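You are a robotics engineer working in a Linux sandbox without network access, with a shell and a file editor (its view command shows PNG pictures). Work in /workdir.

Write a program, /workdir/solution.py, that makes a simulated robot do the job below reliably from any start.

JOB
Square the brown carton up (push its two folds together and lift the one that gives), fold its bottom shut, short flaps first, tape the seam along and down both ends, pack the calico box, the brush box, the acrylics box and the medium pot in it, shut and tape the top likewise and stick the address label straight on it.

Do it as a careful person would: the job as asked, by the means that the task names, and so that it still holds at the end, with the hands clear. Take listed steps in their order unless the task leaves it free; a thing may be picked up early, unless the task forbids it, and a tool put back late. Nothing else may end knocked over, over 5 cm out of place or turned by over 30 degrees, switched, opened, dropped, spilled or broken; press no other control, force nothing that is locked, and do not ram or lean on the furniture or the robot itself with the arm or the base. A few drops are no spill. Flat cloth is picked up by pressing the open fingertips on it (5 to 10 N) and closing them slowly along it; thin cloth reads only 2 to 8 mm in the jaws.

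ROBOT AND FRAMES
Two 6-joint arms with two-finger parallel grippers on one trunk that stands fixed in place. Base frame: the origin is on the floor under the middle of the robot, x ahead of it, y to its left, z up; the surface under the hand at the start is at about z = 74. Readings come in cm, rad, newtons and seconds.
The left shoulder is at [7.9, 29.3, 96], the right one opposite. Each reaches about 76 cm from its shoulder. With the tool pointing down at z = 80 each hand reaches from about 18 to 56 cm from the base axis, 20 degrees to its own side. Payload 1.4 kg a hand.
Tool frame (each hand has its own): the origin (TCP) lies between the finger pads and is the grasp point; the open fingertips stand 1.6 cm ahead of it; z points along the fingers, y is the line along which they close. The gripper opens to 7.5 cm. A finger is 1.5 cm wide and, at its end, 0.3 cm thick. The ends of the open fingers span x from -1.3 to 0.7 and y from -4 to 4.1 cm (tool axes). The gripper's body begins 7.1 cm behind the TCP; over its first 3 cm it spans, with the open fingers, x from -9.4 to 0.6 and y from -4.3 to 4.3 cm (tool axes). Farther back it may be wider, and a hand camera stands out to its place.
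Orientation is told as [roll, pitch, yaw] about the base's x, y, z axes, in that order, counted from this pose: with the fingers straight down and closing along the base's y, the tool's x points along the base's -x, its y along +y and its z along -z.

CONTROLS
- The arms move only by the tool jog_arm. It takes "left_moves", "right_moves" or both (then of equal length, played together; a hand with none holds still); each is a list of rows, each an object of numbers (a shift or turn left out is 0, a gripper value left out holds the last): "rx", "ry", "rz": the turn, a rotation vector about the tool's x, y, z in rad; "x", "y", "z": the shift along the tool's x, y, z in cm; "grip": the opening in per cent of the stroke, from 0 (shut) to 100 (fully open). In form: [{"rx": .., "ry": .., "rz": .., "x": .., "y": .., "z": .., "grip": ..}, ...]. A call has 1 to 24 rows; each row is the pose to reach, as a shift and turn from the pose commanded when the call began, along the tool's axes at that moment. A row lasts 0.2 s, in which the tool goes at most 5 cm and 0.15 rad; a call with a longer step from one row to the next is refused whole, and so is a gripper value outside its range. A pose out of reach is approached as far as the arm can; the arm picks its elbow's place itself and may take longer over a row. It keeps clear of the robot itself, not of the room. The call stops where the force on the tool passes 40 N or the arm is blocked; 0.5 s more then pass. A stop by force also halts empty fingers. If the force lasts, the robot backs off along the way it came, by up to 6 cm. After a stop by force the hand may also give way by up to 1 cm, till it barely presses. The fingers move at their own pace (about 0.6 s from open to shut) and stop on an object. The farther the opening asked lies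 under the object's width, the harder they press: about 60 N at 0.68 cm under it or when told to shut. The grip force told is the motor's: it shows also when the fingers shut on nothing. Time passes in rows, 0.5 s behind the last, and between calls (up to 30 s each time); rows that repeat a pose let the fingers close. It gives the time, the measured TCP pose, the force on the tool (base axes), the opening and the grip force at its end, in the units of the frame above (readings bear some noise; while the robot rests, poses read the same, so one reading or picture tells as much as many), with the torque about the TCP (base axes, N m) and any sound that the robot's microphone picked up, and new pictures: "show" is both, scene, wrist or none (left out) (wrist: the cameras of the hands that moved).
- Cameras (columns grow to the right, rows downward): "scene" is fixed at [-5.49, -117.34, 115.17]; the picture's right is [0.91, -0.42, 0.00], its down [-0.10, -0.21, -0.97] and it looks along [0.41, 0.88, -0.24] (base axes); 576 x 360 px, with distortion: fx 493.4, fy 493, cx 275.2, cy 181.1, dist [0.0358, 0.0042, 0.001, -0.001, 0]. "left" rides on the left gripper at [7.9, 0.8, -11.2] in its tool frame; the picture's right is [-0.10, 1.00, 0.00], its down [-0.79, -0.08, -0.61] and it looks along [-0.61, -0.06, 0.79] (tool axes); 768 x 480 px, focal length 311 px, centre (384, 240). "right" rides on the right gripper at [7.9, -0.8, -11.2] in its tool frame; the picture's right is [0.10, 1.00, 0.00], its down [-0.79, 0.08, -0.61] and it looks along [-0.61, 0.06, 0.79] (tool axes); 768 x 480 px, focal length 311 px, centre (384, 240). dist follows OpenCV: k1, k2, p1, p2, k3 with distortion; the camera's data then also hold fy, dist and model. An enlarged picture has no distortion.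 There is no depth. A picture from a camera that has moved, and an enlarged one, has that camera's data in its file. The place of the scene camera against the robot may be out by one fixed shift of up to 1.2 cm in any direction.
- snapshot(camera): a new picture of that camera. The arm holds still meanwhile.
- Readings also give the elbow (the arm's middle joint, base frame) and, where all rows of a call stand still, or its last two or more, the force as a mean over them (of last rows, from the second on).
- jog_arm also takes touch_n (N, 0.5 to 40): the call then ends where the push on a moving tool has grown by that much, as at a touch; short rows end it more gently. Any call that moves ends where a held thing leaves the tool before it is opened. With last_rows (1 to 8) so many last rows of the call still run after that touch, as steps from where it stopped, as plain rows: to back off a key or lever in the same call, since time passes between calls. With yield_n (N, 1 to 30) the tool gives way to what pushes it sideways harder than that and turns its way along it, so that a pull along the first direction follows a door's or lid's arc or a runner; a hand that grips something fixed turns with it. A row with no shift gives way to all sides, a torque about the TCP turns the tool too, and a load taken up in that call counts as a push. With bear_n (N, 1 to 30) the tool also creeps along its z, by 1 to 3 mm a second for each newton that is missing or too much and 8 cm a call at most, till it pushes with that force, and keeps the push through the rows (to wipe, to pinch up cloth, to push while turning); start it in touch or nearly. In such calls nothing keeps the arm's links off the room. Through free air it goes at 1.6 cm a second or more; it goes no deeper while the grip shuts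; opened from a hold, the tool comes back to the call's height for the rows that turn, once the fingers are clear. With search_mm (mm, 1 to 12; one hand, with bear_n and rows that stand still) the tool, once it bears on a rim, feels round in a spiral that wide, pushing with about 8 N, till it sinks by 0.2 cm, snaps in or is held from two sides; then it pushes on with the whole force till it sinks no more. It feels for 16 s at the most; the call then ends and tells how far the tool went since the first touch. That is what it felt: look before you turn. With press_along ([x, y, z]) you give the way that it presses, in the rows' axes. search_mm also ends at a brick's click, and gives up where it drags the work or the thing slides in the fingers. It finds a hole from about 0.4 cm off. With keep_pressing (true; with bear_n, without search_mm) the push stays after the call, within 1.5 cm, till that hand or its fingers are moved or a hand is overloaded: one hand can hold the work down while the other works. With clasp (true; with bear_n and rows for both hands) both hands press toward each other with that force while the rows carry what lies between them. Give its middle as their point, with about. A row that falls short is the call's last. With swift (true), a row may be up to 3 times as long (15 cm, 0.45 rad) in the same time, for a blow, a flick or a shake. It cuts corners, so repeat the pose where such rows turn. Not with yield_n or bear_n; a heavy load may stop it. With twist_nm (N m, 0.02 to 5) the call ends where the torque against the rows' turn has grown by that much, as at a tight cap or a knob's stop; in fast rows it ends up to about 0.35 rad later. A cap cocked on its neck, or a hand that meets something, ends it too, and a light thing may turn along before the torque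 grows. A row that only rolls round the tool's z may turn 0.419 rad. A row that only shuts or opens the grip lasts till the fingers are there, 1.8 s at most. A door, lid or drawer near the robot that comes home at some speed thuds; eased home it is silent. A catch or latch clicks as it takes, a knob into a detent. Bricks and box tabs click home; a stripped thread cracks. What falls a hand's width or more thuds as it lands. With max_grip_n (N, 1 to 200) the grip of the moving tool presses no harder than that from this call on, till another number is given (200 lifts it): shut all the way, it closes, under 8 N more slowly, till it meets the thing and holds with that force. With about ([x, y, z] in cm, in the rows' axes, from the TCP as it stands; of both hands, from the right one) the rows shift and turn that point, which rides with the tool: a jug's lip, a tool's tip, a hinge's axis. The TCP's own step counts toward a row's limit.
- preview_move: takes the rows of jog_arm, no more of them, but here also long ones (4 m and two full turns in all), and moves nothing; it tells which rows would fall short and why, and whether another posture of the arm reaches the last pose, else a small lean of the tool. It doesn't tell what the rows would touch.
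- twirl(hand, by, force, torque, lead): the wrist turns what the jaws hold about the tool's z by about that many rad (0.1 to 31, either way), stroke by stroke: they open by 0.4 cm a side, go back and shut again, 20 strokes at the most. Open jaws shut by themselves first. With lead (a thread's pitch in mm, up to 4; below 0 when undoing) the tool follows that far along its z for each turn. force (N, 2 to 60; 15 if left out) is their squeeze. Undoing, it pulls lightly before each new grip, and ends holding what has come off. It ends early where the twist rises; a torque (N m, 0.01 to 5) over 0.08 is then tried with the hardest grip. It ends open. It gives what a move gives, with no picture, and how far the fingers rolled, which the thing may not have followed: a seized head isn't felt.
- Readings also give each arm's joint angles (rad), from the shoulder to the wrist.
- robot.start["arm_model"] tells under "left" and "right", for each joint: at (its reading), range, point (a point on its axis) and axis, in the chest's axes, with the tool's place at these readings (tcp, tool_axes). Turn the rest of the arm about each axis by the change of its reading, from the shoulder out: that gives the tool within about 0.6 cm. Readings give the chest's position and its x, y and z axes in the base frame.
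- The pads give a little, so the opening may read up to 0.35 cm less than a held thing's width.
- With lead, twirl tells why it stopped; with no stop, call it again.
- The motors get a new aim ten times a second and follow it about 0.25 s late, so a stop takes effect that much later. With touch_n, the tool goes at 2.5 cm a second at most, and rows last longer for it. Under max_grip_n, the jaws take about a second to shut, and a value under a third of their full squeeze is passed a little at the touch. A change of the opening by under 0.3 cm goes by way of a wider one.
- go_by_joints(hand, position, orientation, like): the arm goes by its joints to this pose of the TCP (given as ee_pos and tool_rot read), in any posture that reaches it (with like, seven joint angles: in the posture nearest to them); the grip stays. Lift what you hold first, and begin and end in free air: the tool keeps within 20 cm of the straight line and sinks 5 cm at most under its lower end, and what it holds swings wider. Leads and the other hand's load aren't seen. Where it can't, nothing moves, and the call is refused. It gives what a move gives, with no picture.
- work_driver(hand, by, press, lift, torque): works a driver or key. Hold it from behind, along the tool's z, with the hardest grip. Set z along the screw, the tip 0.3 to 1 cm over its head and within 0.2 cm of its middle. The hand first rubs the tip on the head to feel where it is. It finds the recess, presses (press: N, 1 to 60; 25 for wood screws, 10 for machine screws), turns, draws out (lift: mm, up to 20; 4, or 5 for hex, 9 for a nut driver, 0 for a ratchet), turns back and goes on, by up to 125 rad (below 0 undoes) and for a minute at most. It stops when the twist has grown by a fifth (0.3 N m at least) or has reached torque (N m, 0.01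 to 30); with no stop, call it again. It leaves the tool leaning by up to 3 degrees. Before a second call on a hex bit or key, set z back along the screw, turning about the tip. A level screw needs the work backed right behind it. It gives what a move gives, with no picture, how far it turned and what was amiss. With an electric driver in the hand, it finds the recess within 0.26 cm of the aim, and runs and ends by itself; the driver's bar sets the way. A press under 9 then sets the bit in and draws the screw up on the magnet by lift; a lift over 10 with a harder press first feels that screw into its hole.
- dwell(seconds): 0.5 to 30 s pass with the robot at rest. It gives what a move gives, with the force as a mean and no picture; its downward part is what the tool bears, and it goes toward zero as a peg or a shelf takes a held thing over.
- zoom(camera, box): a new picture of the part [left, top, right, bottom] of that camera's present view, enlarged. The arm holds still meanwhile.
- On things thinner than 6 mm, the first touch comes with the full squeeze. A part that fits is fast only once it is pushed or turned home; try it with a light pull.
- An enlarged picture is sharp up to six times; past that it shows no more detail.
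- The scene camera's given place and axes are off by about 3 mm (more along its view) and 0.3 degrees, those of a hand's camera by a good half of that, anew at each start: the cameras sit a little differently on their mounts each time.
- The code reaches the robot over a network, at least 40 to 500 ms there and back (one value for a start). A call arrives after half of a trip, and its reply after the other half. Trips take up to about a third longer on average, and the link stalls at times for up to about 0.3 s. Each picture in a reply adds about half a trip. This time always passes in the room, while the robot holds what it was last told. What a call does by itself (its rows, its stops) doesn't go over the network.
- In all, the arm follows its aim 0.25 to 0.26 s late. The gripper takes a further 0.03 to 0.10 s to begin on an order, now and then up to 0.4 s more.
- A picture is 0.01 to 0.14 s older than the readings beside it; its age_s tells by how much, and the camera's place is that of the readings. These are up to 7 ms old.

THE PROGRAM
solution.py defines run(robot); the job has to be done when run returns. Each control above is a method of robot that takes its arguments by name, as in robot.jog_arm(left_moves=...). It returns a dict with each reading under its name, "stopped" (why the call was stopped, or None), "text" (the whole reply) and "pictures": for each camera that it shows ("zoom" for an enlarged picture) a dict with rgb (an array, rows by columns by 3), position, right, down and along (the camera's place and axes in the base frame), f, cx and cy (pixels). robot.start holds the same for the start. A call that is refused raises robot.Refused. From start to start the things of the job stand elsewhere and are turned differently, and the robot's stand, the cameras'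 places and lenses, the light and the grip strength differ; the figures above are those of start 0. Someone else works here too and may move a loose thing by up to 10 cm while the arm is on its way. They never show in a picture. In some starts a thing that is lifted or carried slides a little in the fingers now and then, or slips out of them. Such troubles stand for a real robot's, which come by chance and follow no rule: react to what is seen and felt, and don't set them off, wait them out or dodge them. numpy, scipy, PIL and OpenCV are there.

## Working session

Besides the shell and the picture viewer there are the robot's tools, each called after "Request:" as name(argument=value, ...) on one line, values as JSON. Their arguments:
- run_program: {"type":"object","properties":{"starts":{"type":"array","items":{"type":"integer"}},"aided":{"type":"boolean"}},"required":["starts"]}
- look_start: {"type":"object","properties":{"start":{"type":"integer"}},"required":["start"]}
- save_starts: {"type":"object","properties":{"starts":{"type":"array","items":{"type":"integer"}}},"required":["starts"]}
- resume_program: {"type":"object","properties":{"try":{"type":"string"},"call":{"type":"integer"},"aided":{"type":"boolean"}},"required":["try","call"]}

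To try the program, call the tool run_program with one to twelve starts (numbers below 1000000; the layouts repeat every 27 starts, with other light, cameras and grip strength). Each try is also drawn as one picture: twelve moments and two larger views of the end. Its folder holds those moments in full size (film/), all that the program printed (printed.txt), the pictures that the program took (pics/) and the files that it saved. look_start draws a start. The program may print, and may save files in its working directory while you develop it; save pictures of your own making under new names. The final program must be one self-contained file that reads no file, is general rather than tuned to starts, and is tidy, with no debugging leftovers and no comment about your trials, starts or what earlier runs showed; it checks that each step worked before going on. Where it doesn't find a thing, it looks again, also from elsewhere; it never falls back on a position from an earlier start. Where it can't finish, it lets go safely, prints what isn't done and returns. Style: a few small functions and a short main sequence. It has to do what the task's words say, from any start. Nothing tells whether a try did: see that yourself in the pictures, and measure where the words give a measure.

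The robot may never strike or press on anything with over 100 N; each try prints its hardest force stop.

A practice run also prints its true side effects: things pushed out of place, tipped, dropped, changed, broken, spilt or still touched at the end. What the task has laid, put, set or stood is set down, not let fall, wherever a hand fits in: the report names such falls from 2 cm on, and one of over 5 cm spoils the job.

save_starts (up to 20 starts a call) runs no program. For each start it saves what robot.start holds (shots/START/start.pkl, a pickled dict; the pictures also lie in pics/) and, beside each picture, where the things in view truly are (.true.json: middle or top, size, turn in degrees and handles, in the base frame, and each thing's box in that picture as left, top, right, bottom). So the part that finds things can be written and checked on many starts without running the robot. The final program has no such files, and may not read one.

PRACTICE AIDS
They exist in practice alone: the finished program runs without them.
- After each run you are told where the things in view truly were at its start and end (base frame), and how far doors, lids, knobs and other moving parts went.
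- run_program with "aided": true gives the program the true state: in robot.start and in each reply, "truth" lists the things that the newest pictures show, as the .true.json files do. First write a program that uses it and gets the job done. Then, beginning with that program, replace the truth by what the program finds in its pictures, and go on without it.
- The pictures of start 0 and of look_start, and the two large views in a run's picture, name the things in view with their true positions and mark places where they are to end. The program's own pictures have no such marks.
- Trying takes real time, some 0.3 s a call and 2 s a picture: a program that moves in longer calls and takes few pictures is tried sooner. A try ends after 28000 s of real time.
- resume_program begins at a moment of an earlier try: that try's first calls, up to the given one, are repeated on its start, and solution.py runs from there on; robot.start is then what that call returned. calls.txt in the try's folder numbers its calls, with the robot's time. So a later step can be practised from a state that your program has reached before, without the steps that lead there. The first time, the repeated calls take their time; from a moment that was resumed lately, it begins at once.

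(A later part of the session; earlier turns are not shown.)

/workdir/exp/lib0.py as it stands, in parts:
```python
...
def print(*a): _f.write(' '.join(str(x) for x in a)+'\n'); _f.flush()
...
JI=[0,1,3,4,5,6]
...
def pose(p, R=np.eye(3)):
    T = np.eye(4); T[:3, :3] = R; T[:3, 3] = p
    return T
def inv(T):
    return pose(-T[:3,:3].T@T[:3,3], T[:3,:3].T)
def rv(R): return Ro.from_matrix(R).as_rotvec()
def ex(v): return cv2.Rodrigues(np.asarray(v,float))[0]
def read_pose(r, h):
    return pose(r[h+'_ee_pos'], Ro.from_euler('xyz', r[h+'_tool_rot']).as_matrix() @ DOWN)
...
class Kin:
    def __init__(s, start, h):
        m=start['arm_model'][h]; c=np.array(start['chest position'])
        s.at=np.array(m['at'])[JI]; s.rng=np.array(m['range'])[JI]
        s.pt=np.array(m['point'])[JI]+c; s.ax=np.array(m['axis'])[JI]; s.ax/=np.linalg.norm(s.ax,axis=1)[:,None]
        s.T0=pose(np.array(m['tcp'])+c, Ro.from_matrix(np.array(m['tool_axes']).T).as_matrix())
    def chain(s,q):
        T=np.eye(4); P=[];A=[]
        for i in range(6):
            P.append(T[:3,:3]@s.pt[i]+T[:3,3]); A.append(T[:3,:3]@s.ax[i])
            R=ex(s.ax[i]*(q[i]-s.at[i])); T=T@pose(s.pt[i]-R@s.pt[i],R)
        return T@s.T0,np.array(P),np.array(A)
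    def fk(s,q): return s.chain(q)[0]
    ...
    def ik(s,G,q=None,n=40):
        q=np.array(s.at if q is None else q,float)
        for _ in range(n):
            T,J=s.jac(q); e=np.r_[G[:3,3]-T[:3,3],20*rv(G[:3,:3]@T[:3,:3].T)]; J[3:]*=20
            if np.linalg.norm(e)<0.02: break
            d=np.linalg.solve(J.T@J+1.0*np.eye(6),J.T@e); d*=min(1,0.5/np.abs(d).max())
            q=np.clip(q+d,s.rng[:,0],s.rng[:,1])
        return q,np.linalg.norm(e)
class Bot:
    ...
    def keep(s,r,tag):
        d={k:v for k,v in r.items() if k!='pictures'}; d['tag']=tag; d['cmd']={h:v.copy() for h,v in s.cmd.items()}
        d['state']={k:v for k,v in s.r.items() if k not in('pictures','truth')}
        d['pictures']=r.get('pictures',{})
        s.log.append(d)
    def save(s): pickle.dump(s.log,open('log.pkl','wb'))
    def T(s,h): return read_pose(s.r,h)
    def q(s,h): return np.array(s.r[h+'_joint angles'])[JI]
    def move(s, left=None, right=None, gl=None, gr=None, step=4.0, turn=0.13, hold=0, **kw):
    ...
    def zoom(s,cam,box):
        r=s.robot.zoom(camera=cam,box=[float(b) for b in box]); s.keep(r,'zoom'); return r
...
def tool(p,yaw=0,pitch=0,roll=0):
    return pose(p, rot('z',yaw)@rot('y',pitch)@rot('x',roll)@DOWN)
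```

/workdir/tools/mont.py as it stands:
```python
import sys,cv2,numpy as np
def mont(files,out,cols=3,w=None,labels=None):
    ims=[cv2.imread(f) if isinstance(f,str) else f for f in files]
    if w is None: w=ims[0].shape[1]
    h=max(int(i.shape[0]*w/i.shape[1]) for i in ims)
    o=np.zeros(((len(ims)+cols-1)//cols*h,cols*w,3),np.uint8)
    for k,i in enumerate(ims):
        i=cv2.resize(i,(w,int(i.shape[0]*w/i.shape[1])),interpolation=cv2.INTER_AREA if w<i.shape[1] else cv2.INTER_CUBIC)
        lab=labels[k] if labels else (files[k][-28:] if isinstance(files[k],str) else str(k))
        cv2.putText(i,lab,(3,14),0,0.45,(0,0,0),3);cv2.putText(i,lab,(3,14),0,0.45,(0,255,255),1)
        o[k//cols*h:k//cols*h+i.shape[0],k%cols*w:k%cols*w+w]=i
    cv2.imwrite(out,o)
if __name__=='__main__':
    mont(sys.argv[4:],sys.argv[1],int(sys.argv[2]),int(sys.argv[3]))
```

Request:
run_program(starts=[0], aided=true)

```text
start 0: the program ran to its end; ended at 143 s after 49 calls; force stops 0; side effects: none; picture: runs/005_start0/film.png
truly, at the start (base frame, cm): brown carton middle [52.0, -15.9, 74.2], turned -97.0 degrees; calico box middle [40.8, 2.0, 75.8], turned 14.0 degrees; brown carton inside top [47.8, -15.3, 81.8], turned -97.0 degrees; brush box middle [42.7, 11.3, 75.0], turned 22.0 degrees; acrylics box middle [30.5, 20.4, 75.7], turned 176.0 degrees; medium pot middle [58.1, 25.1, 75.9], turned -75.0 degrees; address label middle [61.5, 11.3, 81.5], turned -99.0 degrees; brown carton front bottom flap middle [43.4, -14.8, 74.2], turned to 0.0 degrees (shut 90.0, open 0.0); brown carton back bottom flap middle [41.5, -29.6, 75.1], turned to 0.0 degrees (shut 90.0, open 0.0); brown carton left bottom flap middle [44.3, -11.3, 74.8],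 turned to 0.0 degrees (shut 90.0, open 0.0); brown carton right bottom flap middle [41.5, -33.2, 74.4], turned to -0.0 degrees (shut 90.0, open 0.0); brown carton back wall middle [50.1, -30.7, 75.1], turned to 178.0 degrees (shut 90.0, open 0.0); brown carton left wall middle [52.5, -12.4, 74.8], turned to 2.0 degrees (shut 90.0, open 0.0); brown carton right wall middle [49.7, -34.2, 74.4], turned to 2.0 degrees (shut 90.0, open 0.0); brown carton front top flap middle [60.6, -17.0, 74.2], turned to 0.0 degrees (shut 90.0, open 0.0); brown carton back top flap middle [58.7, -31.8, 75.1], turned to 0.0 degrees (shut 90.0, open 0.0)
truly, at the end (base frame, cm): brown carton middle [52.0, -15.9, 74.2], turned -97.0 degrees; calico box middle [40.8, 2.0, 75.8], turned 14.0 degrees; brown carton inside top [47.8, -15.3, 81.8], turned -97.0 degrees; brush box middle [42.7, 11.3, 75.0], turned 22.0 degrees; acrylics box middle [30.5, 20.4, 75.7], turned 176.0 degrees; medium pot middle [58.1, 25.1, 75.9], turned -75.0 degrees; address label middle [61.5, 11.3, 81.5], turned -99.0 degrees; brown carton left bottom flap middle [44.3, -11.3, 74.8], turned to 0.0 degrees (shut 90.0, open 0.0); brown carton front bottom flap middle [43.4, -14.8, 74.2], turned to 0.0 degrees (shut 90.0, open 0.0); brown carton right bottom flap middle [41.5, -33.2, 74.4], turned to -0.0 degrees (shut 90.0, open 0.0); brown carton back bottom flap middle [41.5, -29.6, 75.1], turned to 0.0 degrees (shut 90.0, open 0.0); brown carton left wall middle [52.5, -12.4, 74.8], turned to 2.0 degrees (shut 90.0, open 0.0); brown carton right wall middle [49.7, -34.2, 74.4], turned to 2.0 degrees (shut 90.0, open 0.0); brown carton back wall middle [50.1, -30.7, 75.1], turned to 178.0 degrees (shut 90.0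, open 0.0); brown carton right top flap middle [57.8, -35.3, 74.4], turned to -0.0 degrees (shut 90.0, open 0.0); brown carton back top flap middle [58.7, -31.8, 75.1], turned to 0.0 degrees (shut 90.0, open 0.0)
truly, parts that move: brown carton front bottom flap turns from 90 (shut) to 0 (open) degrees: 0 at the start, 0 to 0 on the way, 0 at the end; brown carton back bottom flap turns from 90 (shut) to 0 (open) degrees: 0 at the start, 0 to 0 on the way, 0 at the end; brown carton left bottom flap turns from 90 (shut) to 0 (open) degrees: 0 at the start, 0 to 0 on the way, 0 at the end; brown carton right bottom flap turns from 90 (shut) to 0 (open) degrees: -0 at the start, -0 to -0 on the way, -0 at the end; brown carton back wall turns from 90 (shut) to 0 (open) degrees: 178 at the start, 178 to 178 on the way, 178 at the end; brown carton left wall turns from 90 (shut) to 0 (open) degrees: 2 at the start, 2 to 2 on the way, 2 at the end; brown carton right wall turns from 90 (shut) to 0 (open) degrees: 2 at the start, 2 to 2 on the way, 2 at the end; brown carton front top flap turns from 90 (shut) to 0 (open) degrees: 0 at the start, 0 to 0 on the way, 0 at the end
```

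```bash
cd /workdir; d=$(ls -d runs/* | tail -1); head -8 $d/out.txt; python3 tools/mont.py tmp/a.png 2 768 $d/pics/*zoom.png
```

```text
[-0.24  1.41  0.03  1.54  1.68 -1.82] 11.600697388754968
[-0.1   1.5   0.03  1.54  1.94 -1.52] 14.246829213776113
[-0.48  1.45  0.03  1.54  1.45 -1.84] 17.653498912110138
[5] m | r [ 47.09 -17.44  98.24] d[-0.26 -0.16  0.34] a[ 0.5 -0.9  1. ] F[-3.6, -0.6, -1.5] w7.5 
[6] m | r [ 30.37 -12.99 101.63] d[-0.12 -0.12  0.12] a[ 0.6  1.9 -1.3] F[0.8, 0.0, 0.5] w7.5 
[7] m | r [ 41.3  -12.54 103.09] d[ 0.29  0.26 -0.03] a[-0.1 -1.3 -2.2] F[-1.3, 0.3, -2.2] w7.5 
[8] m | r [ 27.47 -11.11  92.93] d[-0.49 -0.01 -0.18] a[-0.6  3.3  2.6] F[0.4, 1.5, -0.4] w7.5 
[9] m | r [ 50.89 -17.3   93.5 ] d[-0.16 -0.25  0.19] a[-1.5 -0.2 -1.1] F[-3.7, 0.5, -0.8] w7.5 
```

View /workdir/tmp/a.png

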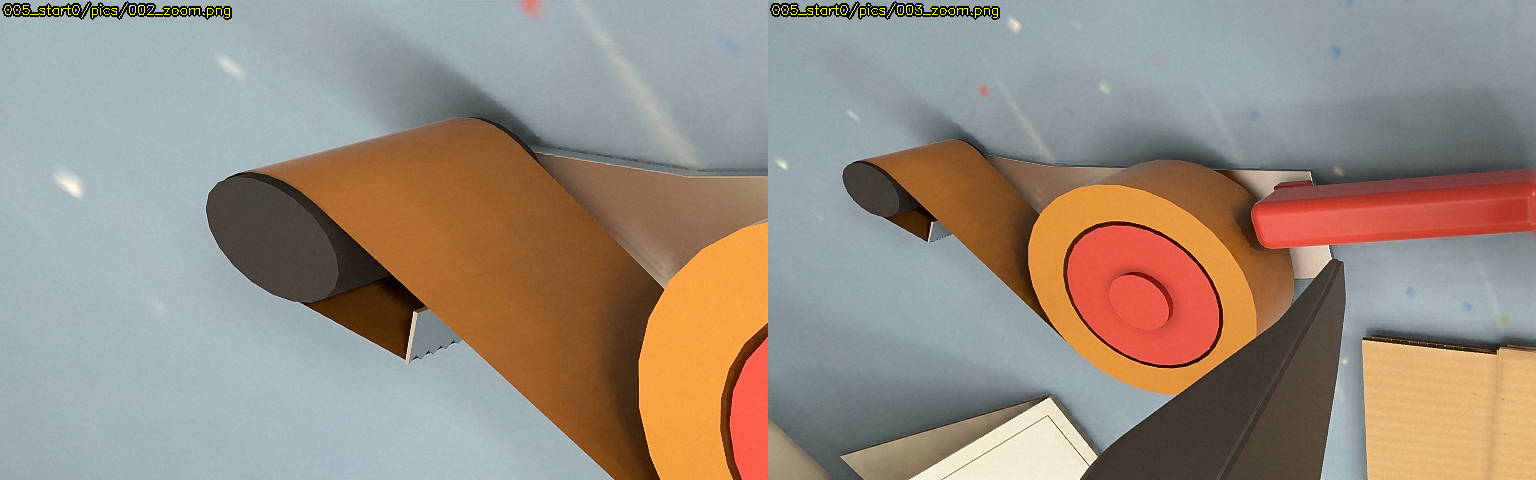

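```bash
cd /workdir; cat > tools/sfm.py <<'E'
import sys,pickle,numpy as np,cv2,os
sys.path.insert(0,'/workdir/exp'); os.chdir('/workdir/tmp')
from lib0 import *
from builtins import print
os.chdir('/workdir')
from scipy.sparse import lil_matrix
import scipy.sparse as sp
from scipy.sparse.csgraph import connected_components
log=pickle.load(open(sys.argv[1]+'/log.pkl','rb'))
V=[]
for i,d in enumerate(log):
    for h in('left','right'):
        if h in d['pictures']:
            c=d['pictures'][h]; V.append(dict(h=h,c=c,T=pose(c['position'],Ro.from_matrix(np.array([c['right'],c['down'],c['along']]).T).as_matrix()),st=d['state'],cmd=d['cmd'][h],i=i))
masks={}
for h in('left','right'):
    g=np.array([cv2.cvtColor(v['c']['rgb'],cv2.COLOR_RGB2GRAY) for v in V if v['h']==h])
    m=(np.percentile(g,85,axis=0)<105).astype(np.uint8); m[:170]=0
    masks[h]=255*(1-cv2.dilate(cv2.morphologyEx(m,cv2.MORPH_CLOSE,np.ones((21,21))),np.ones((21,21))))
sift=cv2.SIFT_create(1500,contrastThreshold=0.015)
for v in V:
    c=v['c'];K=np.array([[c['f'],0,c['cx']-.5],[0,c['f'],c['cy']-.5],[0,0,1]]);v['K']=K
    S=9.;A=np.array([[1/S,0,15],[0,1/S,-75],[0,0,75.5],[0,0,1]])
    H=K@inv(v['T'])[:3]@A; sz=(int(75*S),int(120*S))
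    g=cv2.warpPerspective(c['rgb'][:,:,1],H,sz,flags=cv2.WARP_INVERSE_MAP|cv2.INTER_CUBIC)
    m=cv2.warpPerspective(masks[v['h']],H,sz,flags=cv2.WARP_INVERSE_MAP|cv2.INTER_NEAREST)
    yy,xx=np.mgrid[:sz[1],:sz[0]]; m[(H[2,0]*xx+H[2,1]*yy+H[2,2])<0]=0
    k,d=sift.detectAndCompute(g,cv2.erode(m,np.ones((9,9))))
    xy=np.array([p.pt for p in k]); v['xy']=xy/S; v['ang']=np.array([p.angle for p in k]); v['d']=d; v['size']=np.array([p.size for p in k])
    v['uv']=cv2.perspectiveTransform(xy[None],H)[0]
off=np.cumsum([0]+[len(v['uv']) for v in V]);E=[]
for a in range(len(V)):
    for b in range(a):
        A,B=V[a],V[b]
        D=np.sqrt(np.maximum(0,(A['d']**2).sum(1)[:,None]+(B['d']**2).sum(1)[None]-2*A['d']@B['d'].T))
        D[(np.linalg.norm(A['xy'][:,None]-B['xy'][None],axis=2)>12)|(np.abs((A['ang'][:,None]-B['ang'][None]+180)%360-180)>30)]=1e4
        o=np.argsort(D,1)[:,:2];r=np.arange(len(D));ok=(D[r,o[:,0]]<0.75*D[r,o[:,1]])&(D[r,o[:,0]]<250)&(D.argmin(0)[o[:,0]]==r)&(A['size']<14)
        i,j=r[ok],o[ok,0]
        if len(i)<15: continue
        _,m=cv2.findEssentialMat(A['uv'][i],B['uv'][j],A['K'],cv2.RANSAC,0.999,1.0); m=m.ravel()>0
        if m.sum()>=12: E+=list(zip(i[m]+off[a],j[m]+off[b]))
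E=np.array(E);n,lab=connected_components(sp.coo_matrix((np.ones(len(E)),E.T),shape=(off[-1],)*2),directed=False)
vi=np.concatenate([[a]*len(v['uv']) for a,v in enumerate(V)]);uv=np.concatenate([v['uv'] for v in V]);xy=np.concatenate([v['xy'] for v in V])
obs=[];X=[]
for l in np.where(np.bincount(lab)>=3)[0]:
    k=np.where(lab==l)[0]; _,u=np.unique(vi[k],return_index=True)
    if len(u)<len(k)*0.8: continue
    k=k[u]; obs+=[(vi[t],len(X),*uv[t]) for t in k]; X.append([*(xy[k].mean(0)+[15,-75]),75.5])
obs=np.array(obs);X=np.array(X);ci=obs[:,0].astype(int);pi=obs[:,1].astype(int);uv=obs[:,2:]
print(len(V),len(X),len(obs),np.bincount(ci))
N=len(V);TCP=np.array([v['st'][v['h']+'_ee_pos'] for v in V]);T0=np.array([v['T'] for v in V]);K=V[0]['K']
w=np.zeros((N,3));t=np.zeros((N,3))
def skew(a):
    S=np.zeros(a.shape+(3,));S[...,0,1]=-a[...,2];S[...,0,2]=a[...,1];S[...,1,2]=-a[...,0];return S-np.swapaxes(S,-1,-2)
for it in range(60):
    D=Ro.from_rotvec(w).as_matrix();R=D@T0[:,:3,:3];p=TCP+t+np.einsum('nij,nj->ni',D,T0[:,:3,3]-TCP)
    q=np.einsum('nji,nj->ni',R[ci],X[pi]-p[ci]);r=q[:,:2]/q[:,2:]*K[0,0]+K[:2,2]-uv
    e=np.linalg.norm(r,axis=1);s=max(0.7,30*0.8**it);W=1/np.sqrt(1+(e/s)**2)/0.5
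    P=np.zeros((len(q),2,3));P[:,0,0]=P[:,1,1]=1;P[:,:,2]=-q[:,:2]/q[:,2:];P*=(K[0,0]/q[:,2]*W)[:,None,None]
    JX=P@R[ci].transpose(0,2,1);Jw=JX@skew(X[pi]-TCP[ci]-t[ci]);Jt=-JX
    vals=np.concatenate([Jw,Jt,JX],2);cols=np.concatenate([ci[:,None]*6+np.arange(6),6*N+pi[:,None]*3+np.arange(3)],1)
    J=sp.coo_matrix((vals.ravel(),(np.repeat(np.arange(2*len(q)),9),np.repeat(cols,2,0).ravel()))).tocsr()
    pw=np.r_[np.tile([1/.05**2]*3+[1/.5**2]*3,N),np.ones(X.size)*1e-3];x=np.r_[np.c_[w,t].ravel(),np.zeros(X.size)]
    from scipy.sparse.linalg import spsolve
    d=spsolve((J.T@J+sp.diags(pw)).tocsc(),-J.T@(r*W[:,None]).ravel()-pw*x)
    dc=d[:6*N].reshape(N,6);w=(Ro.from_rotvec(dc[:,:3])*Ro.from_rotvec(w)).as_rotvec();t+=dc[:,3:];X+=np.clip(d[6*N:].reshape(-1,3),-3,3)
print('median',np.median(e),np.mean(e<1.5))
for a,v in enumerate(V):
    v['Tt']=pose(p[a],R[a]);v['n']=((ci==a)&(e<1.5)).sum()
    print(v['i'],v['h'][0],v['n'],np.degrees(w[a]).round(1),t[a].round(2),np.array(v['st'][v['h']+'_joint angles'])[JI])
pickle.dump((V,X,ci,pi,uv,e),open(sys.argv[1]+'/sfm.pkl','wb'))
print(np.histogram(X[:,2],np.arange(71,83,0.5)))
E
time python3 tools/sfm.py runs/005_start0
```

```text
47 1663 10902 [364 240   0  44 211 229 230 191 215 253 292 114 299 313 320 293 247 121 297 229 166 158  70 266 285 276 305 146 193 275 222 404 215 286 297 172 262 301 306 333  89 360 145  95 284 348 141]
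median 0.2742348100240706 0.8499357915978719
0 l 318 [-1.6  0.6  2.5] [-0.33 -0.19 -0.25] [0.36 0.34 1.52 1.27 1.58 0.35]
0 r 206 [ 3.5 -1.2 -5.4] [0.61 0.4  0.25] [0.29 0.25 1.65 1.24 1.56 0.29]
1 r 0 [0. 0. 0.] [0. 0. 0.] [-0.3   0.88  0.82  1.36  1.72 -1.83]
5 r 36 [ 3.8 -1.2 -4.5] [ 1.02 -0.27  0.8 ] [0.15 0.48 1.24 1.32 1.46 1.79]
6 r 173 [ 6.5  2.2 -3. ] [ 0.18 -0.13  1.09] [ 0.44 -0.45  2.2   0.71  1.52  1.18]
7 r 199 [ 5.   0.7 -5.5] [-0.07  0.36  0.99] [0.31 0.34 1.25 1.22 1.31 0.32]
8 r 184 [ 6.1  0.9 -3. ] [0.03 0.5  0.36] [ 0.81 -0.03  2.05  0.98  1.97  1.35]
9 r 172 [ 1.9  2.6 -4.4] [ 0.13 -0.35  0.47] [ 0.1   0.89  0.79  1.46  0.83 -1.22]
10 r 173 [ 6.9  1.1 -1.4] [-0.28  0.43  0.01] [ 0.71 -0.33  2.51  0.47  2.02 -0.08]
11 r 210 [ 6.3  0.  -1.9] [-0.25  0.34 -0.05] [ 0.81 -0.15  2.36  0.58  2.08  0.43]
12 r 245 [ 8.   1.8 -3. ] [-0.71  0.08 -0.23] [ 0.75 -0.47  2.43  0.46  1.91 -0.52]
13 r 93 [ 5.8 -1.2 -5.1] [-0.64  0.21 -0.25] [ 0.67  0.79  1.1   1.11  1.8  -0.96]
14 r 256 [ 6.3  1.6 -2.4] [-0.73 -0.15 -0.13] [ 0.84 -0.37  2.39  0.59  1.94 -0.49]
15 r 272 [ 4.6 -1.4 -2.8] [0.4  0.4  0.47] [ 0.27 -0.14  1.96  0.97  1.57  0.22]
16 r 274 [ 5.2  0.2 -4.1] [0.09 0.04 0.54] [0.59 0.02 1.85 1.02 1.62 0.47]
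17 r 257 [ 3.9  1.4 -5.5] [0.05 0.12 0.67] [ 0.32 -0.17  2.07  0.93  1.31 -0.1 ]
18 r 214 [ 4.6  0.7 -5.1] [-0.05 -0.27  0.41] [ 0.15 -0.07  2.04  0.89  1.26 -1.41]
19 r 90 [ 3.2  0.5 -1.7] [ 0.5  -0.45  1.17] [-0.05  0.51  1.62  0.82  0.89  0.84]
20 r 259 [ 5.6  1.3 -4.7] [-0.07  0.1   0.51] [ 0.25  0.26  1.67  0.82  1.33 -0.4 ]
21 r 185 [ 7.1  1.9 -2.8] [-0.65  0.22 -0.4 ] [ 0.98 -0.13  2.26  0.7   2.14  0.11]
22 r 130 [ 3.5 -1.4 -4.1] [0.72 0.37 0.37] [0.35 0.27 1.41 1.42 1.54 0.95]
23 r 135 [ 3.7  1.5 -4.9] [0.37 0.28 0.96] [-0.12  0.56  1.27  1.11  1.07 -0.03]
24 r 59 [ 4.1 -0.3 -2.4] [ 0.82 -0.5   1.2 ] [-0.    0.33  1.84  0.68  1.21  1.49]
25 r 222 [ 6.5 -1.8 -6.5] [-0.    0.62 -0.6 ] [0.7  0.65 1.   1.51 2.   0.64]
26 r 232 [ 3.2  2.  -2.8] [-0.07 -0.22  0.78] [ 0.48 -0.02  1.9   0.77  1.38  0.93]
28 l 229 [-0.8  2.1  1.5] [ 0.04 -0.29 -0.72] [1.01 0.35 1.14 1.35 2.06 0.52]
29 l 277 [-0.7 -0.   1.4] [-0.38  0.03  0.21] [-0.02  0.5   1.58  0.94  0.91  0.68]
30 l 126 [-1.3  2.   2. ] [-0.51 -0.65 -0.19] [ 0.54 -0.55  2.52  0.44  1.24 -0.74]
31 l 153 [-0.   2.   0.1] [ 0.44 -0.01 -0.8 ] [1.2  0.29 1.56 0.89 2.   0.29]
32 l 250 [-0.8  0.5  0.1] [-0.54 -0.02 -0.24] [0.31 0.04 2.04 0.75 1.42 1.82]
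33 l 182 [-1.6  1.9  2.9] [-0.06  0.19 -0.88] [ 0.8   0.44  1.16  1.07  1.86 -0.42]
34 l 359 [-0.7  0.1 -0.1] [-0.13 -0.08 -0.26] [0.45 0.13 1.63 1.11 1.36 1.47]
35 l 184 [-1.4  2.   2.7] [-0.36 -0.13 -0.21] [ 0.52 -0.01  2.1   0.38  1.37 -0.29]
36 l 243 [-1.7 -1.6  0.7] [ 0.33 -0.1  -0.05] [0.36 0.78 0.85 1.4  1.23 0.23]
37 l 267 [0.6 2.5 0.9] [ 0.34 -0.09 -0.61] [ 0.99 -0.04  1.96  0.63  1.7   0.57]
38 l 122 [-1.1  0.8  3.6] [-0.24 -0.39 -0.27] [ 0.61  0.55  0.97  1.33  1.28 -0.6 ]
39 l 234 [-1.3  3.1  2. ] [-0.2   0.05 -0.78] [ 0.9   0.4   1.8   0.65  2.01 -0.69]
40 l 263 [-0.   0.5  0.9] [-0.28 -0.51 -0.23] [ 0.71 -0.36  2.34  0.58  1.42 -0.23]
41 l 271 [-1.4 -0.9  0.6] [-0.43 -0.06  0.13] [-0.03  0.36  1.61  0.98  1.02  0.76]
42 l 295 [-0.5  1.3  0.6] [-0.08  0.31 -0.21] [ 0.48 -0.09  2.3   0.33  1.29  1.46]
43 l 56 [-0.5  2.1  1.9] [ 0.28 -0.24 -0.82] [1.14 0.11 2.04 0.28 1.97 0.15]
44 l 307 [-1.5  0.4  2.2] [-0.18 -0.58 -0.5 ] [ 0.79  0.24  1.72  0.85  1.72 -0.33]
45 l 109 [-1.   1.3  2.7] [ 0.16  0.24 -0.8 ] [ 0.86  0.82  1.    1.17  1.7  -0.62]
46 l 69 [1.1 1.2 1.5] [ 0.61  0.23 -0.87] [ 1.05  0.42  1.51  0.89  1.56 -0.38]
47 l 249 [-0.7  0.4  0.3] [-0.22  0.28 -0.26] [0.47 0.56 1.25 1.02 1.3  1.34]
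48 l 310 [-1.5  0.9  2.7] [-0.22 -0.29  0.06] [0.04 0.34 1.6  1.01 1.05 0.54]
49 l 117 [0.5 2.7 1.5] [ 0.58  0.13 -0.8 ] [1.18 0.22 2.09 0.12 1.9  0.26]
(array([  6,   9,   7,  17,  27, 179, 123, 157, 148, 204, 100,  18, 102, 219,  21,  21,  14,  19,  22,  19, 116,  59,   8]), array([71. , 71.5, 72. , 72.5, 73. , 73.5, 74. , 74.5, 75. , 75.5, 76. , 76.5, 77. , 77.5, 78. , 78.5, 79. , 79.5, 80. , 80.5, 81. , 81.5, 82. , 82.5]))
real	2m15.921s
user	3m12.728s
sys	0m3.522s
```

```bash
cd /workdir; cat > tools/fitm.py <<'E'
import sys,pickle,numpy as np,cv2,os
sys.path.insert(0,'/workdir/exp'); os.chdir('/workdir/tmp')
from lib0 import *
from builtins import print
os.chdir('/workdir')
V,X,ci,pi,uv,e=pickle.load(open(sys.argv[1]+'/sfm.pkl','rb'))
st=pickle.load(open('shots/0/start.pkl','rb'));kin={h:Kin(st,h) for h in('left','right')}
V=[v for v in V if v['n']>80]
for v in V:
    h=v['h'];v['q']=np.array(v['st'][h+'_joint angles'])[JI];v['Tr']=read_pose(v['st'],h);v['C']=inv(v['Tr'])@v['T'];v['tool']=v['Tt']@inv(v['C'])
    v['dq']=v['q']-kin[h].ik(v['cmd'],v['q'])[0]
    T,P,A=kin[h].chain(v['q'])
    ms=[(1,1.0,(P[1]+P[2])/2),(2,0.9,(P[2]+P[3])/2),(3,0.4,P[4]),(4,0.4,P[5]),(5,0.6,(T@[-3.5,0,-8,1])[:3])]
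    v['g']=np.array([sum(A[j]@np.cross((c-P[j])/100,[0,0,-9.8*m]) for k,m,c in ms if k>=j) for j in range(6)])
    v['ch']=(T,P,A)
def fit(terms,show=False):
    n=len(terms)*6
    def res(x):
        r=[]
        for v in V:
            h=v['h'];p=x[7:].reshape(2,-1,6)[int(h=='right')];P=dict(zip(terms,p));z=np.zeros(6)
            dq=P.get('off',z)+P.get('grav',z)*v['g']+P.get('sg',z)*np.tanh(v['g']/0.05)+P.get('dir',z)*np.tanh(v['dq']/0.01)+P.get('gain',z)*(v['q']-kin[h].at)
            T=kin[h].fk(v['q']+dq)@inv(v['ch'][0])@v['Tr']
            t=P.get('tool',z);T=T@pose(t[:3]*30,ex(t[3:]))
            t=P.get('base',z);T=pose(t[:3]*30,ex(t[3:]))@T
            t=P.get('baset',z);T=pose(t[:3]*30)@T
            C=v['Tt'].copy();c0=np.array([45,0,74]);C[:3,3]=(C[:3,3]-c0)*(1+x[6]);C=pose(x[:3]*30+c0,ex(x[3:6]))@C;M=C@inv(v['C'])
            r.append(np.r_[(T[:3,3]-M[:3,3]),np.degrees(rv(M[:3,:3].T@T[:3,:3]))])
        return np.array(r)
    f=least_squares(lambda x:np.r_[(res(x)*[1,1,1,.5,.5,.5]).ravel(),x*0.5],np.zeros(7+2*n))
    r=res(f.x);print(terms,np.sqrt((r**2).mean(0)))
    if show:
        print(f.x[:7]*[30,30,30,57,57,57,100]);print(np.degrees(f.x[7:].reshape(2,-1,6)))
fit(['off'],1);fit(['off','tool'],1);fit(['off','baset'],1);fit(['off','base']);fit(['off','base','tool'],1);fit(['off','baset','tool','grav']);fit(['off','baset','tool','sg'],1);fit(['off','baset','tool','dir']);fit(['off','baset','tool','gain']);fit(['off','baset','tool','sg','dir','grav'],1)
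E
time python3 tools/fitm.py runs/005_start0
```

```text
['off'] [0.19 0.2  0.18 0.63 0.58 1.23]
[ 0.53  0.74  0.18 -0.35 -0.5  -0.45  0.04]
[[[-2.   -0.7   1.73 -1.18 -1.82 -0.37]]

 [[-0.13 -0.75  0.07 -1.68 -2.52  5.7 ]]]
['off', 'tool'] [0.15 0.16 0.19 0.62 0.58 1.23]
[ 0.45  0.42  0.37 -0.47 -0.58 -0.81  0.67]
[[[-1.81 -1.1   1.66 -0.84 -2.11 -4.34]
  [-0.22 -0.7  -0.11 -0.26 -0.05 -3.83]]

 [[-0.43 -0.95  0.66 -1.99 -2.44 12.95]
  [ 0.15 -0.94 -1.3   0.08 -0.12 -7.29]]]
['off', 'baset'] [0.16 0.19 0.17 0.64 0.59 1.23]
[ 0.35  0.29 -0.12 -0.41 -0.32 -0.86  0.48]
[[[-1.33 -0.54  1.01 -0.57 -1.86 -0.07]
  [ 0.15  0.24 -0.74  0.    0.    0.  ]]

 [[-0.32 -0.29  0.98 -2.88 -2.5   5.9 ]
  [-0.82 -0.79  0.97  0.    0.    0.  ]]]
['off', 'base'] [0.16 0.18 0.13 0.59 0.54 1.24]
['off', 'base', 'tool'] [0.12 0.14 0.11 0.58 0.53 1.24]
[ 0.25  0.16  0.34  0.03 -0.57 -0.51  1.47]
[[[-0.74 -1.35  1.07 -0.55 -2.64 -1.38]
  [ 0.53  4.   -0.77  1.39 -0.11  0.93]
  [-0.24 -0.14 -0.11 -0.31  0.04 -1.59]]

 [[ 1.03 -1.24  0.84 -2.77 -3.04 14.11]
  [-1.01 -4.3   0.13 -0.63  0.46 -0.79]
  [ 0.25 -1.09 -1.33  0.08 -0.15 -7.83]]]
['off', 'baset', 'tool', 'grav'] [0.12 0.14 0.1  0.45 0.46 1.13]
['off', 'baset', 'tool', 'sg'] [0.13 0.16 0.12 0.55 0.52 1.12]
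[-0.01  0.27 -0.73 -0.4   0.68 -0.96  1.36]
[[[ -1.16   0.05   0.63  -5.16  -2.55  -2.47]
  [  0.38   0.81   0.31   0.    -0.    -0.  ]
  [ -0.21  -0.35   0.39  -0.25  -0.22  -2.81]
  [ -0.     0.05   0.63   4.76   0.4    2.36]]

 [[ -0.2    0.23   0.49 -18.79  -3.    14.39]
  [ -0.36  -1.32   1.09  -0.     0.     0.  ]
  [  0.34  -1.14  -0.62   0.21   0.01  -8.14]
  [ -0.     0.23   0.49  16.05   0.68   0.2 ]]]
['off', 'baset', 'tool', 'dir'] [0.12 0.14 0.12 0.41 0.36 0.45]
['off', 'baset', 'tool', 'gain'] [0.12 0.13 0.1  0.43 0.42 0.96]
['off', 'baset', 'tool', 'sg', 'dir', 'grav'] [0.1  0.11 0.08 0.32 0.29 0.44]
[ 0.08  0.27 -0.49 -0.31  0.72 -1.06  1.44]
[[[ -1.26  -0.3   -0.28  11.72  -2.68  -2.79]
  [  0.18   0.86  -0.06  -0.     0.    -0.  ]
  [ -0.29  -0.36   0.44  -0.33  -0.03  -2.89]
  [ -0.    -0.3   -0.28 -11.75   0.24  -0.15]
  [  0.65   0.23   0.27   0.58   0.48   1.11]
  [ -0.     0.1    0.12   0.99   0.6   -1.93]]

 [[ -0.39  -0.01   0.2    3.19  -3.18  10.14]
  [ -0.33  -1.38   1.     0.    -0.    -0.  ]
  [  0.45  -0.47  -0.56   0.26   0.01  -3.9 ]
  [  0.    -0.01   0.2   -6.18   0.32  -0.14]
  [  0.34   0.3    0.21   0.29   0.42   1.24]
  [  0.     0.08  -0.02   1.28   0.99  10.95]]]
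real	1m8.885s
user	1m14.393s
sys	0m0.108s
```

```bash
cd /workdir; cat > tools/map.py <<'E'
import sys,pickle,numpy as np,cv2,os
sys.path.insert(0,'/workdir/exp'); os.chdir('/workdir/tmp')
from lib0 import *
from builtins import print
os.chdir('/workdir')
V,X,ci,pi,uv,e=pickle.load(open(sys.argv[1]+'/sfm.pkl','rb'))
masks={}
for h in('left','right'):
    g=np.array([cv2.cvtColor(v['c']['rgb'],cv2.COLOR_RGB2GRAY) for v in V if v['h']==h])
    m=(np.percentile(g,85,axis=0)<105).astype(np.uint8); m[:170]=0
    masks[h]=255*(1-cv2.dilate(cv2.morphologyEx(m,cv2.MORPH_CLOSE,np.ones((21,21))),np.ones((21,21))))
S=7.;sz=(int(170*S),int(115*S));A=np.array([[0,-1/S,110],[-1/S,0,60],[0,0,74],[0,0,1]])
st=[]
for v in V[::2]:
    if v['n']<50 and v['i']!=1: continue
    H=v['K']@inv(v['Tt'])[:3]@A
    g=cv2.warpPerspective(v['c']['rgb'],H,sz,flags=cv2.WARP_INVERSE_MAP).astype(np.float16)
    m=cv2.warpPerspective(masks[v['h']],H,sz,flags=cv2.WARP_INVERSE_MAP|cv2.INTER_NEAREST)
    yy,xx=np.mgrid[:sz[1],:sz[0]]; m[(H[2,0]*xx+H[2,1]*yy+H[2,2])<0]=0
    g[m==0]=np.nan;st.append(g)
st=np.sort(np.array(st),axis=0);n=(~np.isnan(st)).sum(0);im=np.nan_to_num(np.take_along_axis(st,(n//2)[None].clip(0,len(st)-1),0)[0]).astype(np.uint8)[:,:,::-1].copy()
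P=lambda x,y:(int((60-y)*S),int((110-x)*S))
for x in range(0,111,10): cv2.line(im,P(x,60),P(x,-110),(90,90,90),1);cv2.putText(im,str(x),P(x,60),0,.5,(0,255,255))
for y in range(-110,61,10): cv2.line(im,P(0,y),P(110,y),(90,90,90),1);cv2.putText(im,str(y),P(-3,y),0,.5,(0,255,255))
for y in(30,-30):
    for r in(2,50,68): cv2.circle(im,P(6,y),int(r*S),(0,0,255),1)
cv2.imwrite('tmp/a.png',im)
E
python3 tools/map.py runs/005_start0
```

```text
(no output)
```

View /workdir/tmp/a.png

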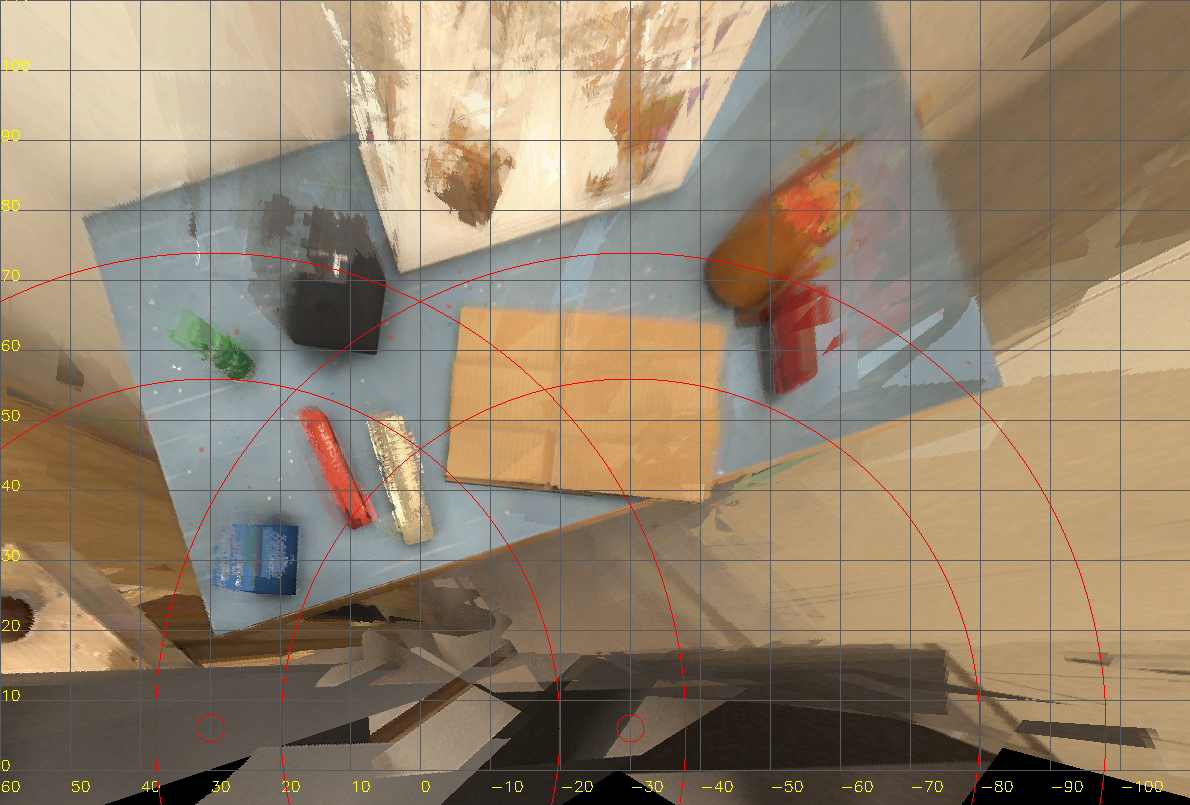

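```bash
cd /workdir; cat > exp/e3.py <<'E'
def run(robot):
    b=Bot(robot); K=b.kin
    q0={h:b.q(h) for h in K}; q0['left'][0]=0.0; q0['right'][0]=0.0
    for h in K: q0[h][3]=0.8
    def go(d,**k):
        b.move(**{h:K[h].fk(q0[h]+np.radians(d)) for h in K},**k)
        print(np.array(d,float).round(1),*[np.degrees(b.q(h)-K[h].ik(b.cmd[h],b.q(h))[0]).round(1) for h in K],b.r['right_wrist_force'],b.r['time'])
    o=np.ones(6); a=np.array([1,1,-1,1,1,1.])
    for s in [0,8,7,6,5,4,3,2,1,0,-1,-2,-1,0,1,2,3,4,5,6]: go(a*s)
    go(a*6,hold=8)
    for s in [-10,10,-10,10]: go(a*s)
    for s in [-10,10]: go(a*s,step=1,turn=0.03)
    for h in K: q0[h]=np.array([0,1.0,0.7,0.3,1.57,0])
    for s in [0,-8,8,-8,8]: go(a*s,step=2,turn=0.06)
    for h in K: q0[h]=np.array([0,-0.2,2.0,0.9,1.57,0])
    for s in [0,-8,8,-8,8]: go(a*s,step=2,turn=0.06)
    # side views of the gripper
    c=robot.start['pictures']['scene']
    def proj(P):
        q=(np.asarray(P)-c['position'])@np.array([c['right'],c['down'],c['along']]).T
        return q[:2]/q[2]*c['f']+[c['cx'],c['cy']]
    for yaw,g in((-22,7.5),(68,7.5),(68,0)):
        b.move(right=tool([30,-30,98],yaw),gr=g); u,v=proj((b.T('right')@[-3,0,-12,1])[:3]); b.zoom('scene',[u-150,max(0,v-94),u+150,max(0,v-94)+188])
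    b.save()
E
cat exp/lib0.py exp/e3.py > solution.py
```

```text
(no output)
```

Request:
run_program(starts=[0,1])

```text
start 0: the program ran to its end; ended at 63 s after 43 calls; force stops 0; side effects: none; picture: runs/006_start0/film.png
truly, at the start (base frame, cm): brown carton middle [52.0, -15.9, 74.2], turned -97.0 degrees; calico box middle [40.8, 2.0, 75.8], turned 14.0 degrees; brown carton inside top [47.8, -15.3, 81.8], turned -97.0 degrees; brush box middle [42.7, 11.3, 75.0], turned 22.0 degrees; acrylics box middle [30.5, 20.4, 75.7], turned 176.0 degrees; medium pot middle [58.1, 25.1, 75.9], turned -75.0 degrees; address label middle [61.5, 11.3, 81.5], turned -99.0 degrees; brown carton front bottom flap middle [43.4, -14.8, 74.2], turned to 0.0 degrees (shut 90.0, open 0.0); brown carton back bottom flap middle [41.5, -29.6, 75.1], turned to 0.0 degrees (shut 90.0, open 0.0); brown carton left bottom flap middle [44.3, -11.3, 74.8], turned to 0.0 degrees (shut 90.0, open 0.0); brown carton right bottom flap middle [41.5, -33.2, 74.4], turned to -0.0 degrees (shut 90.0, open 0.0); brown carton back wall middle [50.1, -30.7, 75.1], turned to 178.0 degrees (shut 90.0, open 0.0); brown carton left wall middle [52.5, -12.4, 74.8], turned to 2.0 degrees (shut 90.0, open 0.0); brown carton right wall middle [49.7, -34.2, 74.4], turned to 2.0 degrees (shut 90.0, open 0.0); brown carton front top flap middle [60.6, -17.0, 74.2], turned to 0.0 degrees (shut 90.0, open 0.0); brown carton back top flap middle [58.7, -31.8, 75.1], turned to 0.0 degrees (shut 90.0, open 0.0)
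truly, at the end (base frame, cm): brown carton middle [52.0, -15.9, 74.2], turned -97.0 degrees; calico box middle [40.8, 2.0, 75.8], turned 14.0 degrees; brown carton inside top [47.8, -15.3, 81.8], turned -97.0 degrees; brush box middle [42.7, 11.3, 75.0], turned 22.0 degrees; acrylics box middle [30.5, 20.4, 75.7], turned 176.0 degrees; medium pot middle [58.1, 25.1, 75.9], turned -75.0 degrees; address label middle [61.5, 11.3, 81.5], turned -99.0 degrees; brown carton back bottom flap middle [41.5, -29.6, 75.1], turned to 0.0 degrees (shut 90.0, open 0.0); brown carton right bottom flap middle [41.5, -33.2, 74.4], turned to -0.0 degrees (shut 90.0, open 0.0); brown carton back wall middle [50.1, -30.7, 75.1], turned to 178.0 degrees (shut 90.0, open 0.0); brown carton right wall middle [49.7, -34.2, 74.4], turned to 2.0 degrees (shut 90.0, open 0.0); brown carton front bottom flap middle [43.4, -14.8, 74.2], turned to 0.0 degrees (shut 90.0, open 0.0); used round brush middle [24.1, 53.8, 84.1], turned -45.0 degrees; used flat brush middle [25.1, 54.1, 84.6], turned -45.0 degrees; used filbert brush middle [25.2, 55.3, 83.6], turned -45.0 degrees; brown carton left bottom flap middle [44.3, -11.3, 74.8], turned to 0.0 degrees (shut 90.0, open 0.0)
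truly, parts that move: brown carton front bottom flap turns from 90 (shut) to 0 (open) degrees: 0 at the start, 0 to 0 on the way, 0 at the end; brown carton back bottom flap turns from 90 (shut) to 0 (open) degrees: 0 at the start, 0 to 0 on the way, 0 at the end; brown carton left bottom flap turns from 90 (shut) to 0 (open) degrees: 0 at the start, 0 to 0 on the way, 0 at the end; brown carton right bottom flap turns from 90 (shut) to 0 (open) degrees: -0 at the start, -0 to -0 on the way, -0 at the end; brown carton back wall turns from 90 (shut) to 0 (open) degrees: 178 at the start, 178 to 178 on the way, 178 at the end; brown carton left wall turns from 90 (shut) to 0 (open) degrees: 2 at the start, 2 to 2 on the way, 2 at the end; brown carton right wall turns from 90 (shut) to 0 (open) degrees: 2 at the start, 2 to 2 on the way, 2 at the end; brown carton front top flap turns from 90 (shut) to 0 (open) degrees: 0 at the start, 0 to 0 on the way, 0 at the end

start 1: the program ran to its end; ended at 66 s after 43 calls; force stops 0; side effects: none; picture: runs/006_start1/film.png
truly, at the start (base frame, cm): brown carton middle [52.3, -15.9, 74.2], turned -78.0 degrees; calico box middle [35.0, -1.7, 75.8], turned 29.0 degrees; brown carton inside top [48.1, -16.8, 81.8], turned -78.0 degrees; brush box middle [35.4, 5.4, 75.0], turned 13.0 degrees; acrylics box middle [26.8, 19.9, 75.7], turned -138.0 degrees; medium pot middle [38.7, 26.0, 75.9], turned -125.0 degrees; address label middle [45.8, 15.9, 81.5], turned -57.0 degrees; brown carton left bottom flap middle [43.5, -14.2, 74.8], turned to 0.0 degrees (shut 90.0, open 0.0); brown carton front bottom flap middle [43.8, -17.7, 74.2], turned to 0.0 degrees (shut 90.0, open 0.0); brown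 carton left wall middle [51.5, -12.5, 74.8], turned to 2.0 degrees (shut 90.0, open 0.0); brown carton back bottom flap middle [47.0, -32.4, 75.1], turned to 0.0 degrees (shut 90.0, open 0.0); label feeder middle [49.0, 17.9, 77.7], turned -57.0 degrees; brown carton left top flap middle [59.6, -10.8, 74.8], turned to 0.0 degrees (shut 90.0, open 0.0); brown carton right bottom flap middle [48.1, -35.7, 74.4], turned to -0.0 degrees (shut 90.0, open 0.0); brown carton front top flap middle [60.7, -14.1, 74.2], turned to 0.0 degrees (shut 90.0, open 0.0); brown carton back wall middle [55.4, -30.6, 75.1], turned to 178.0 degrees (shut 90.0, open 0.0)
truly, at the end (base frame, cm): brown carton middle [52.3, -15.9, 74.2], turned -78.0 degrees; calico box middle [35.0, -1.7, 75.8], turned 29.0 degrees; brown carton inside top [48.1, -16.8, 81.8], turned -78.0 degrees; brush box middle [35.4, 5.4, 75.0], turned 13.0 degrees; acrylics box middle [26.8, 19.9, 75.7], turned -138.0 degrees; medium pot middle [38.7, 26.0, 75.9], turned -125.0 degrees; address label middle [45.8, 15.9, 81.5], turned -57.0 degrees; label feeder middle [49.0, 17.9, 77.7], turned -57.0 degrees; brown carton back bottom flap middle [47.0, -32.4, 75.1], turned to 0.0 degrees (shut 90.0, open 0.0); brown carton front bottom flap middle [43.8, -17.7, 74.2], turned to 0.0 degrees (shut 90.0, open 0.0); brown carton right bottom flap middle [48.1, -35.7, 74.4], turned to -0.0 degrees (shut 90.0, open 0.0); brown carton left bottom flap middle [43.5, -14.2, 74.8], turned to 0.0 degrees (shut 90.0, open 0.0); brown carton back wall middle [55.4, -30.6, 75.1], turned to 178.0 degrees (shut 90.0, open 0.0); brown carton right wall middle [56.2, -34.0, 74.4], turned to 2.0 degrees (shut 90.0, open 0.0); brown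 carton left wall middle [51.5, -12.5, 74.8], turned to 2.0 degrees (shut 90.0, open 0.0); brown brush pot middle [16.3, 55.9, 80.2], turned -45.0 degrees
truly, parts that move: brown carton left bottom flap turns from 90 (shut) to 0 (open) degrees: 0 at the start, 0 to 0 on the way, 0 at the end; brown carton front bottom flap turns from 90 (shut) to 0 (open) degrees: 0 at the start, 0 to 0 on the way, 0 at the end; brown carton left wall turns from 90 (shut) to 0 (open) degrees: 2 at the start, 2 to 2 on the way, 2 at the end; brown carton back bottom flap turns from 90 (shut) to 0 (open) degrees: 0 at the start, 0 to 0 on the way, 0 at the end; brown carton left top flap turns from 90 (shut) to 0 (open) degrees: 0 at the start, 0 to 0 on the way, 0 at the end; brown carton right bottom flap turns from 90 (shut) to 0 (open) degrees: -0 at the start, -0 to -0 on the way, -0 at the end; brown carton front top flap turns from 90 (shut) to 0 (open) degrees: 0 at the start, 0 to 0 on the way, 0 at the end; brown carton back wall turns from 90 (shut) to 0 (open) degrees: 178 at the start, 178 to 178 on the way, 178 at the end
```

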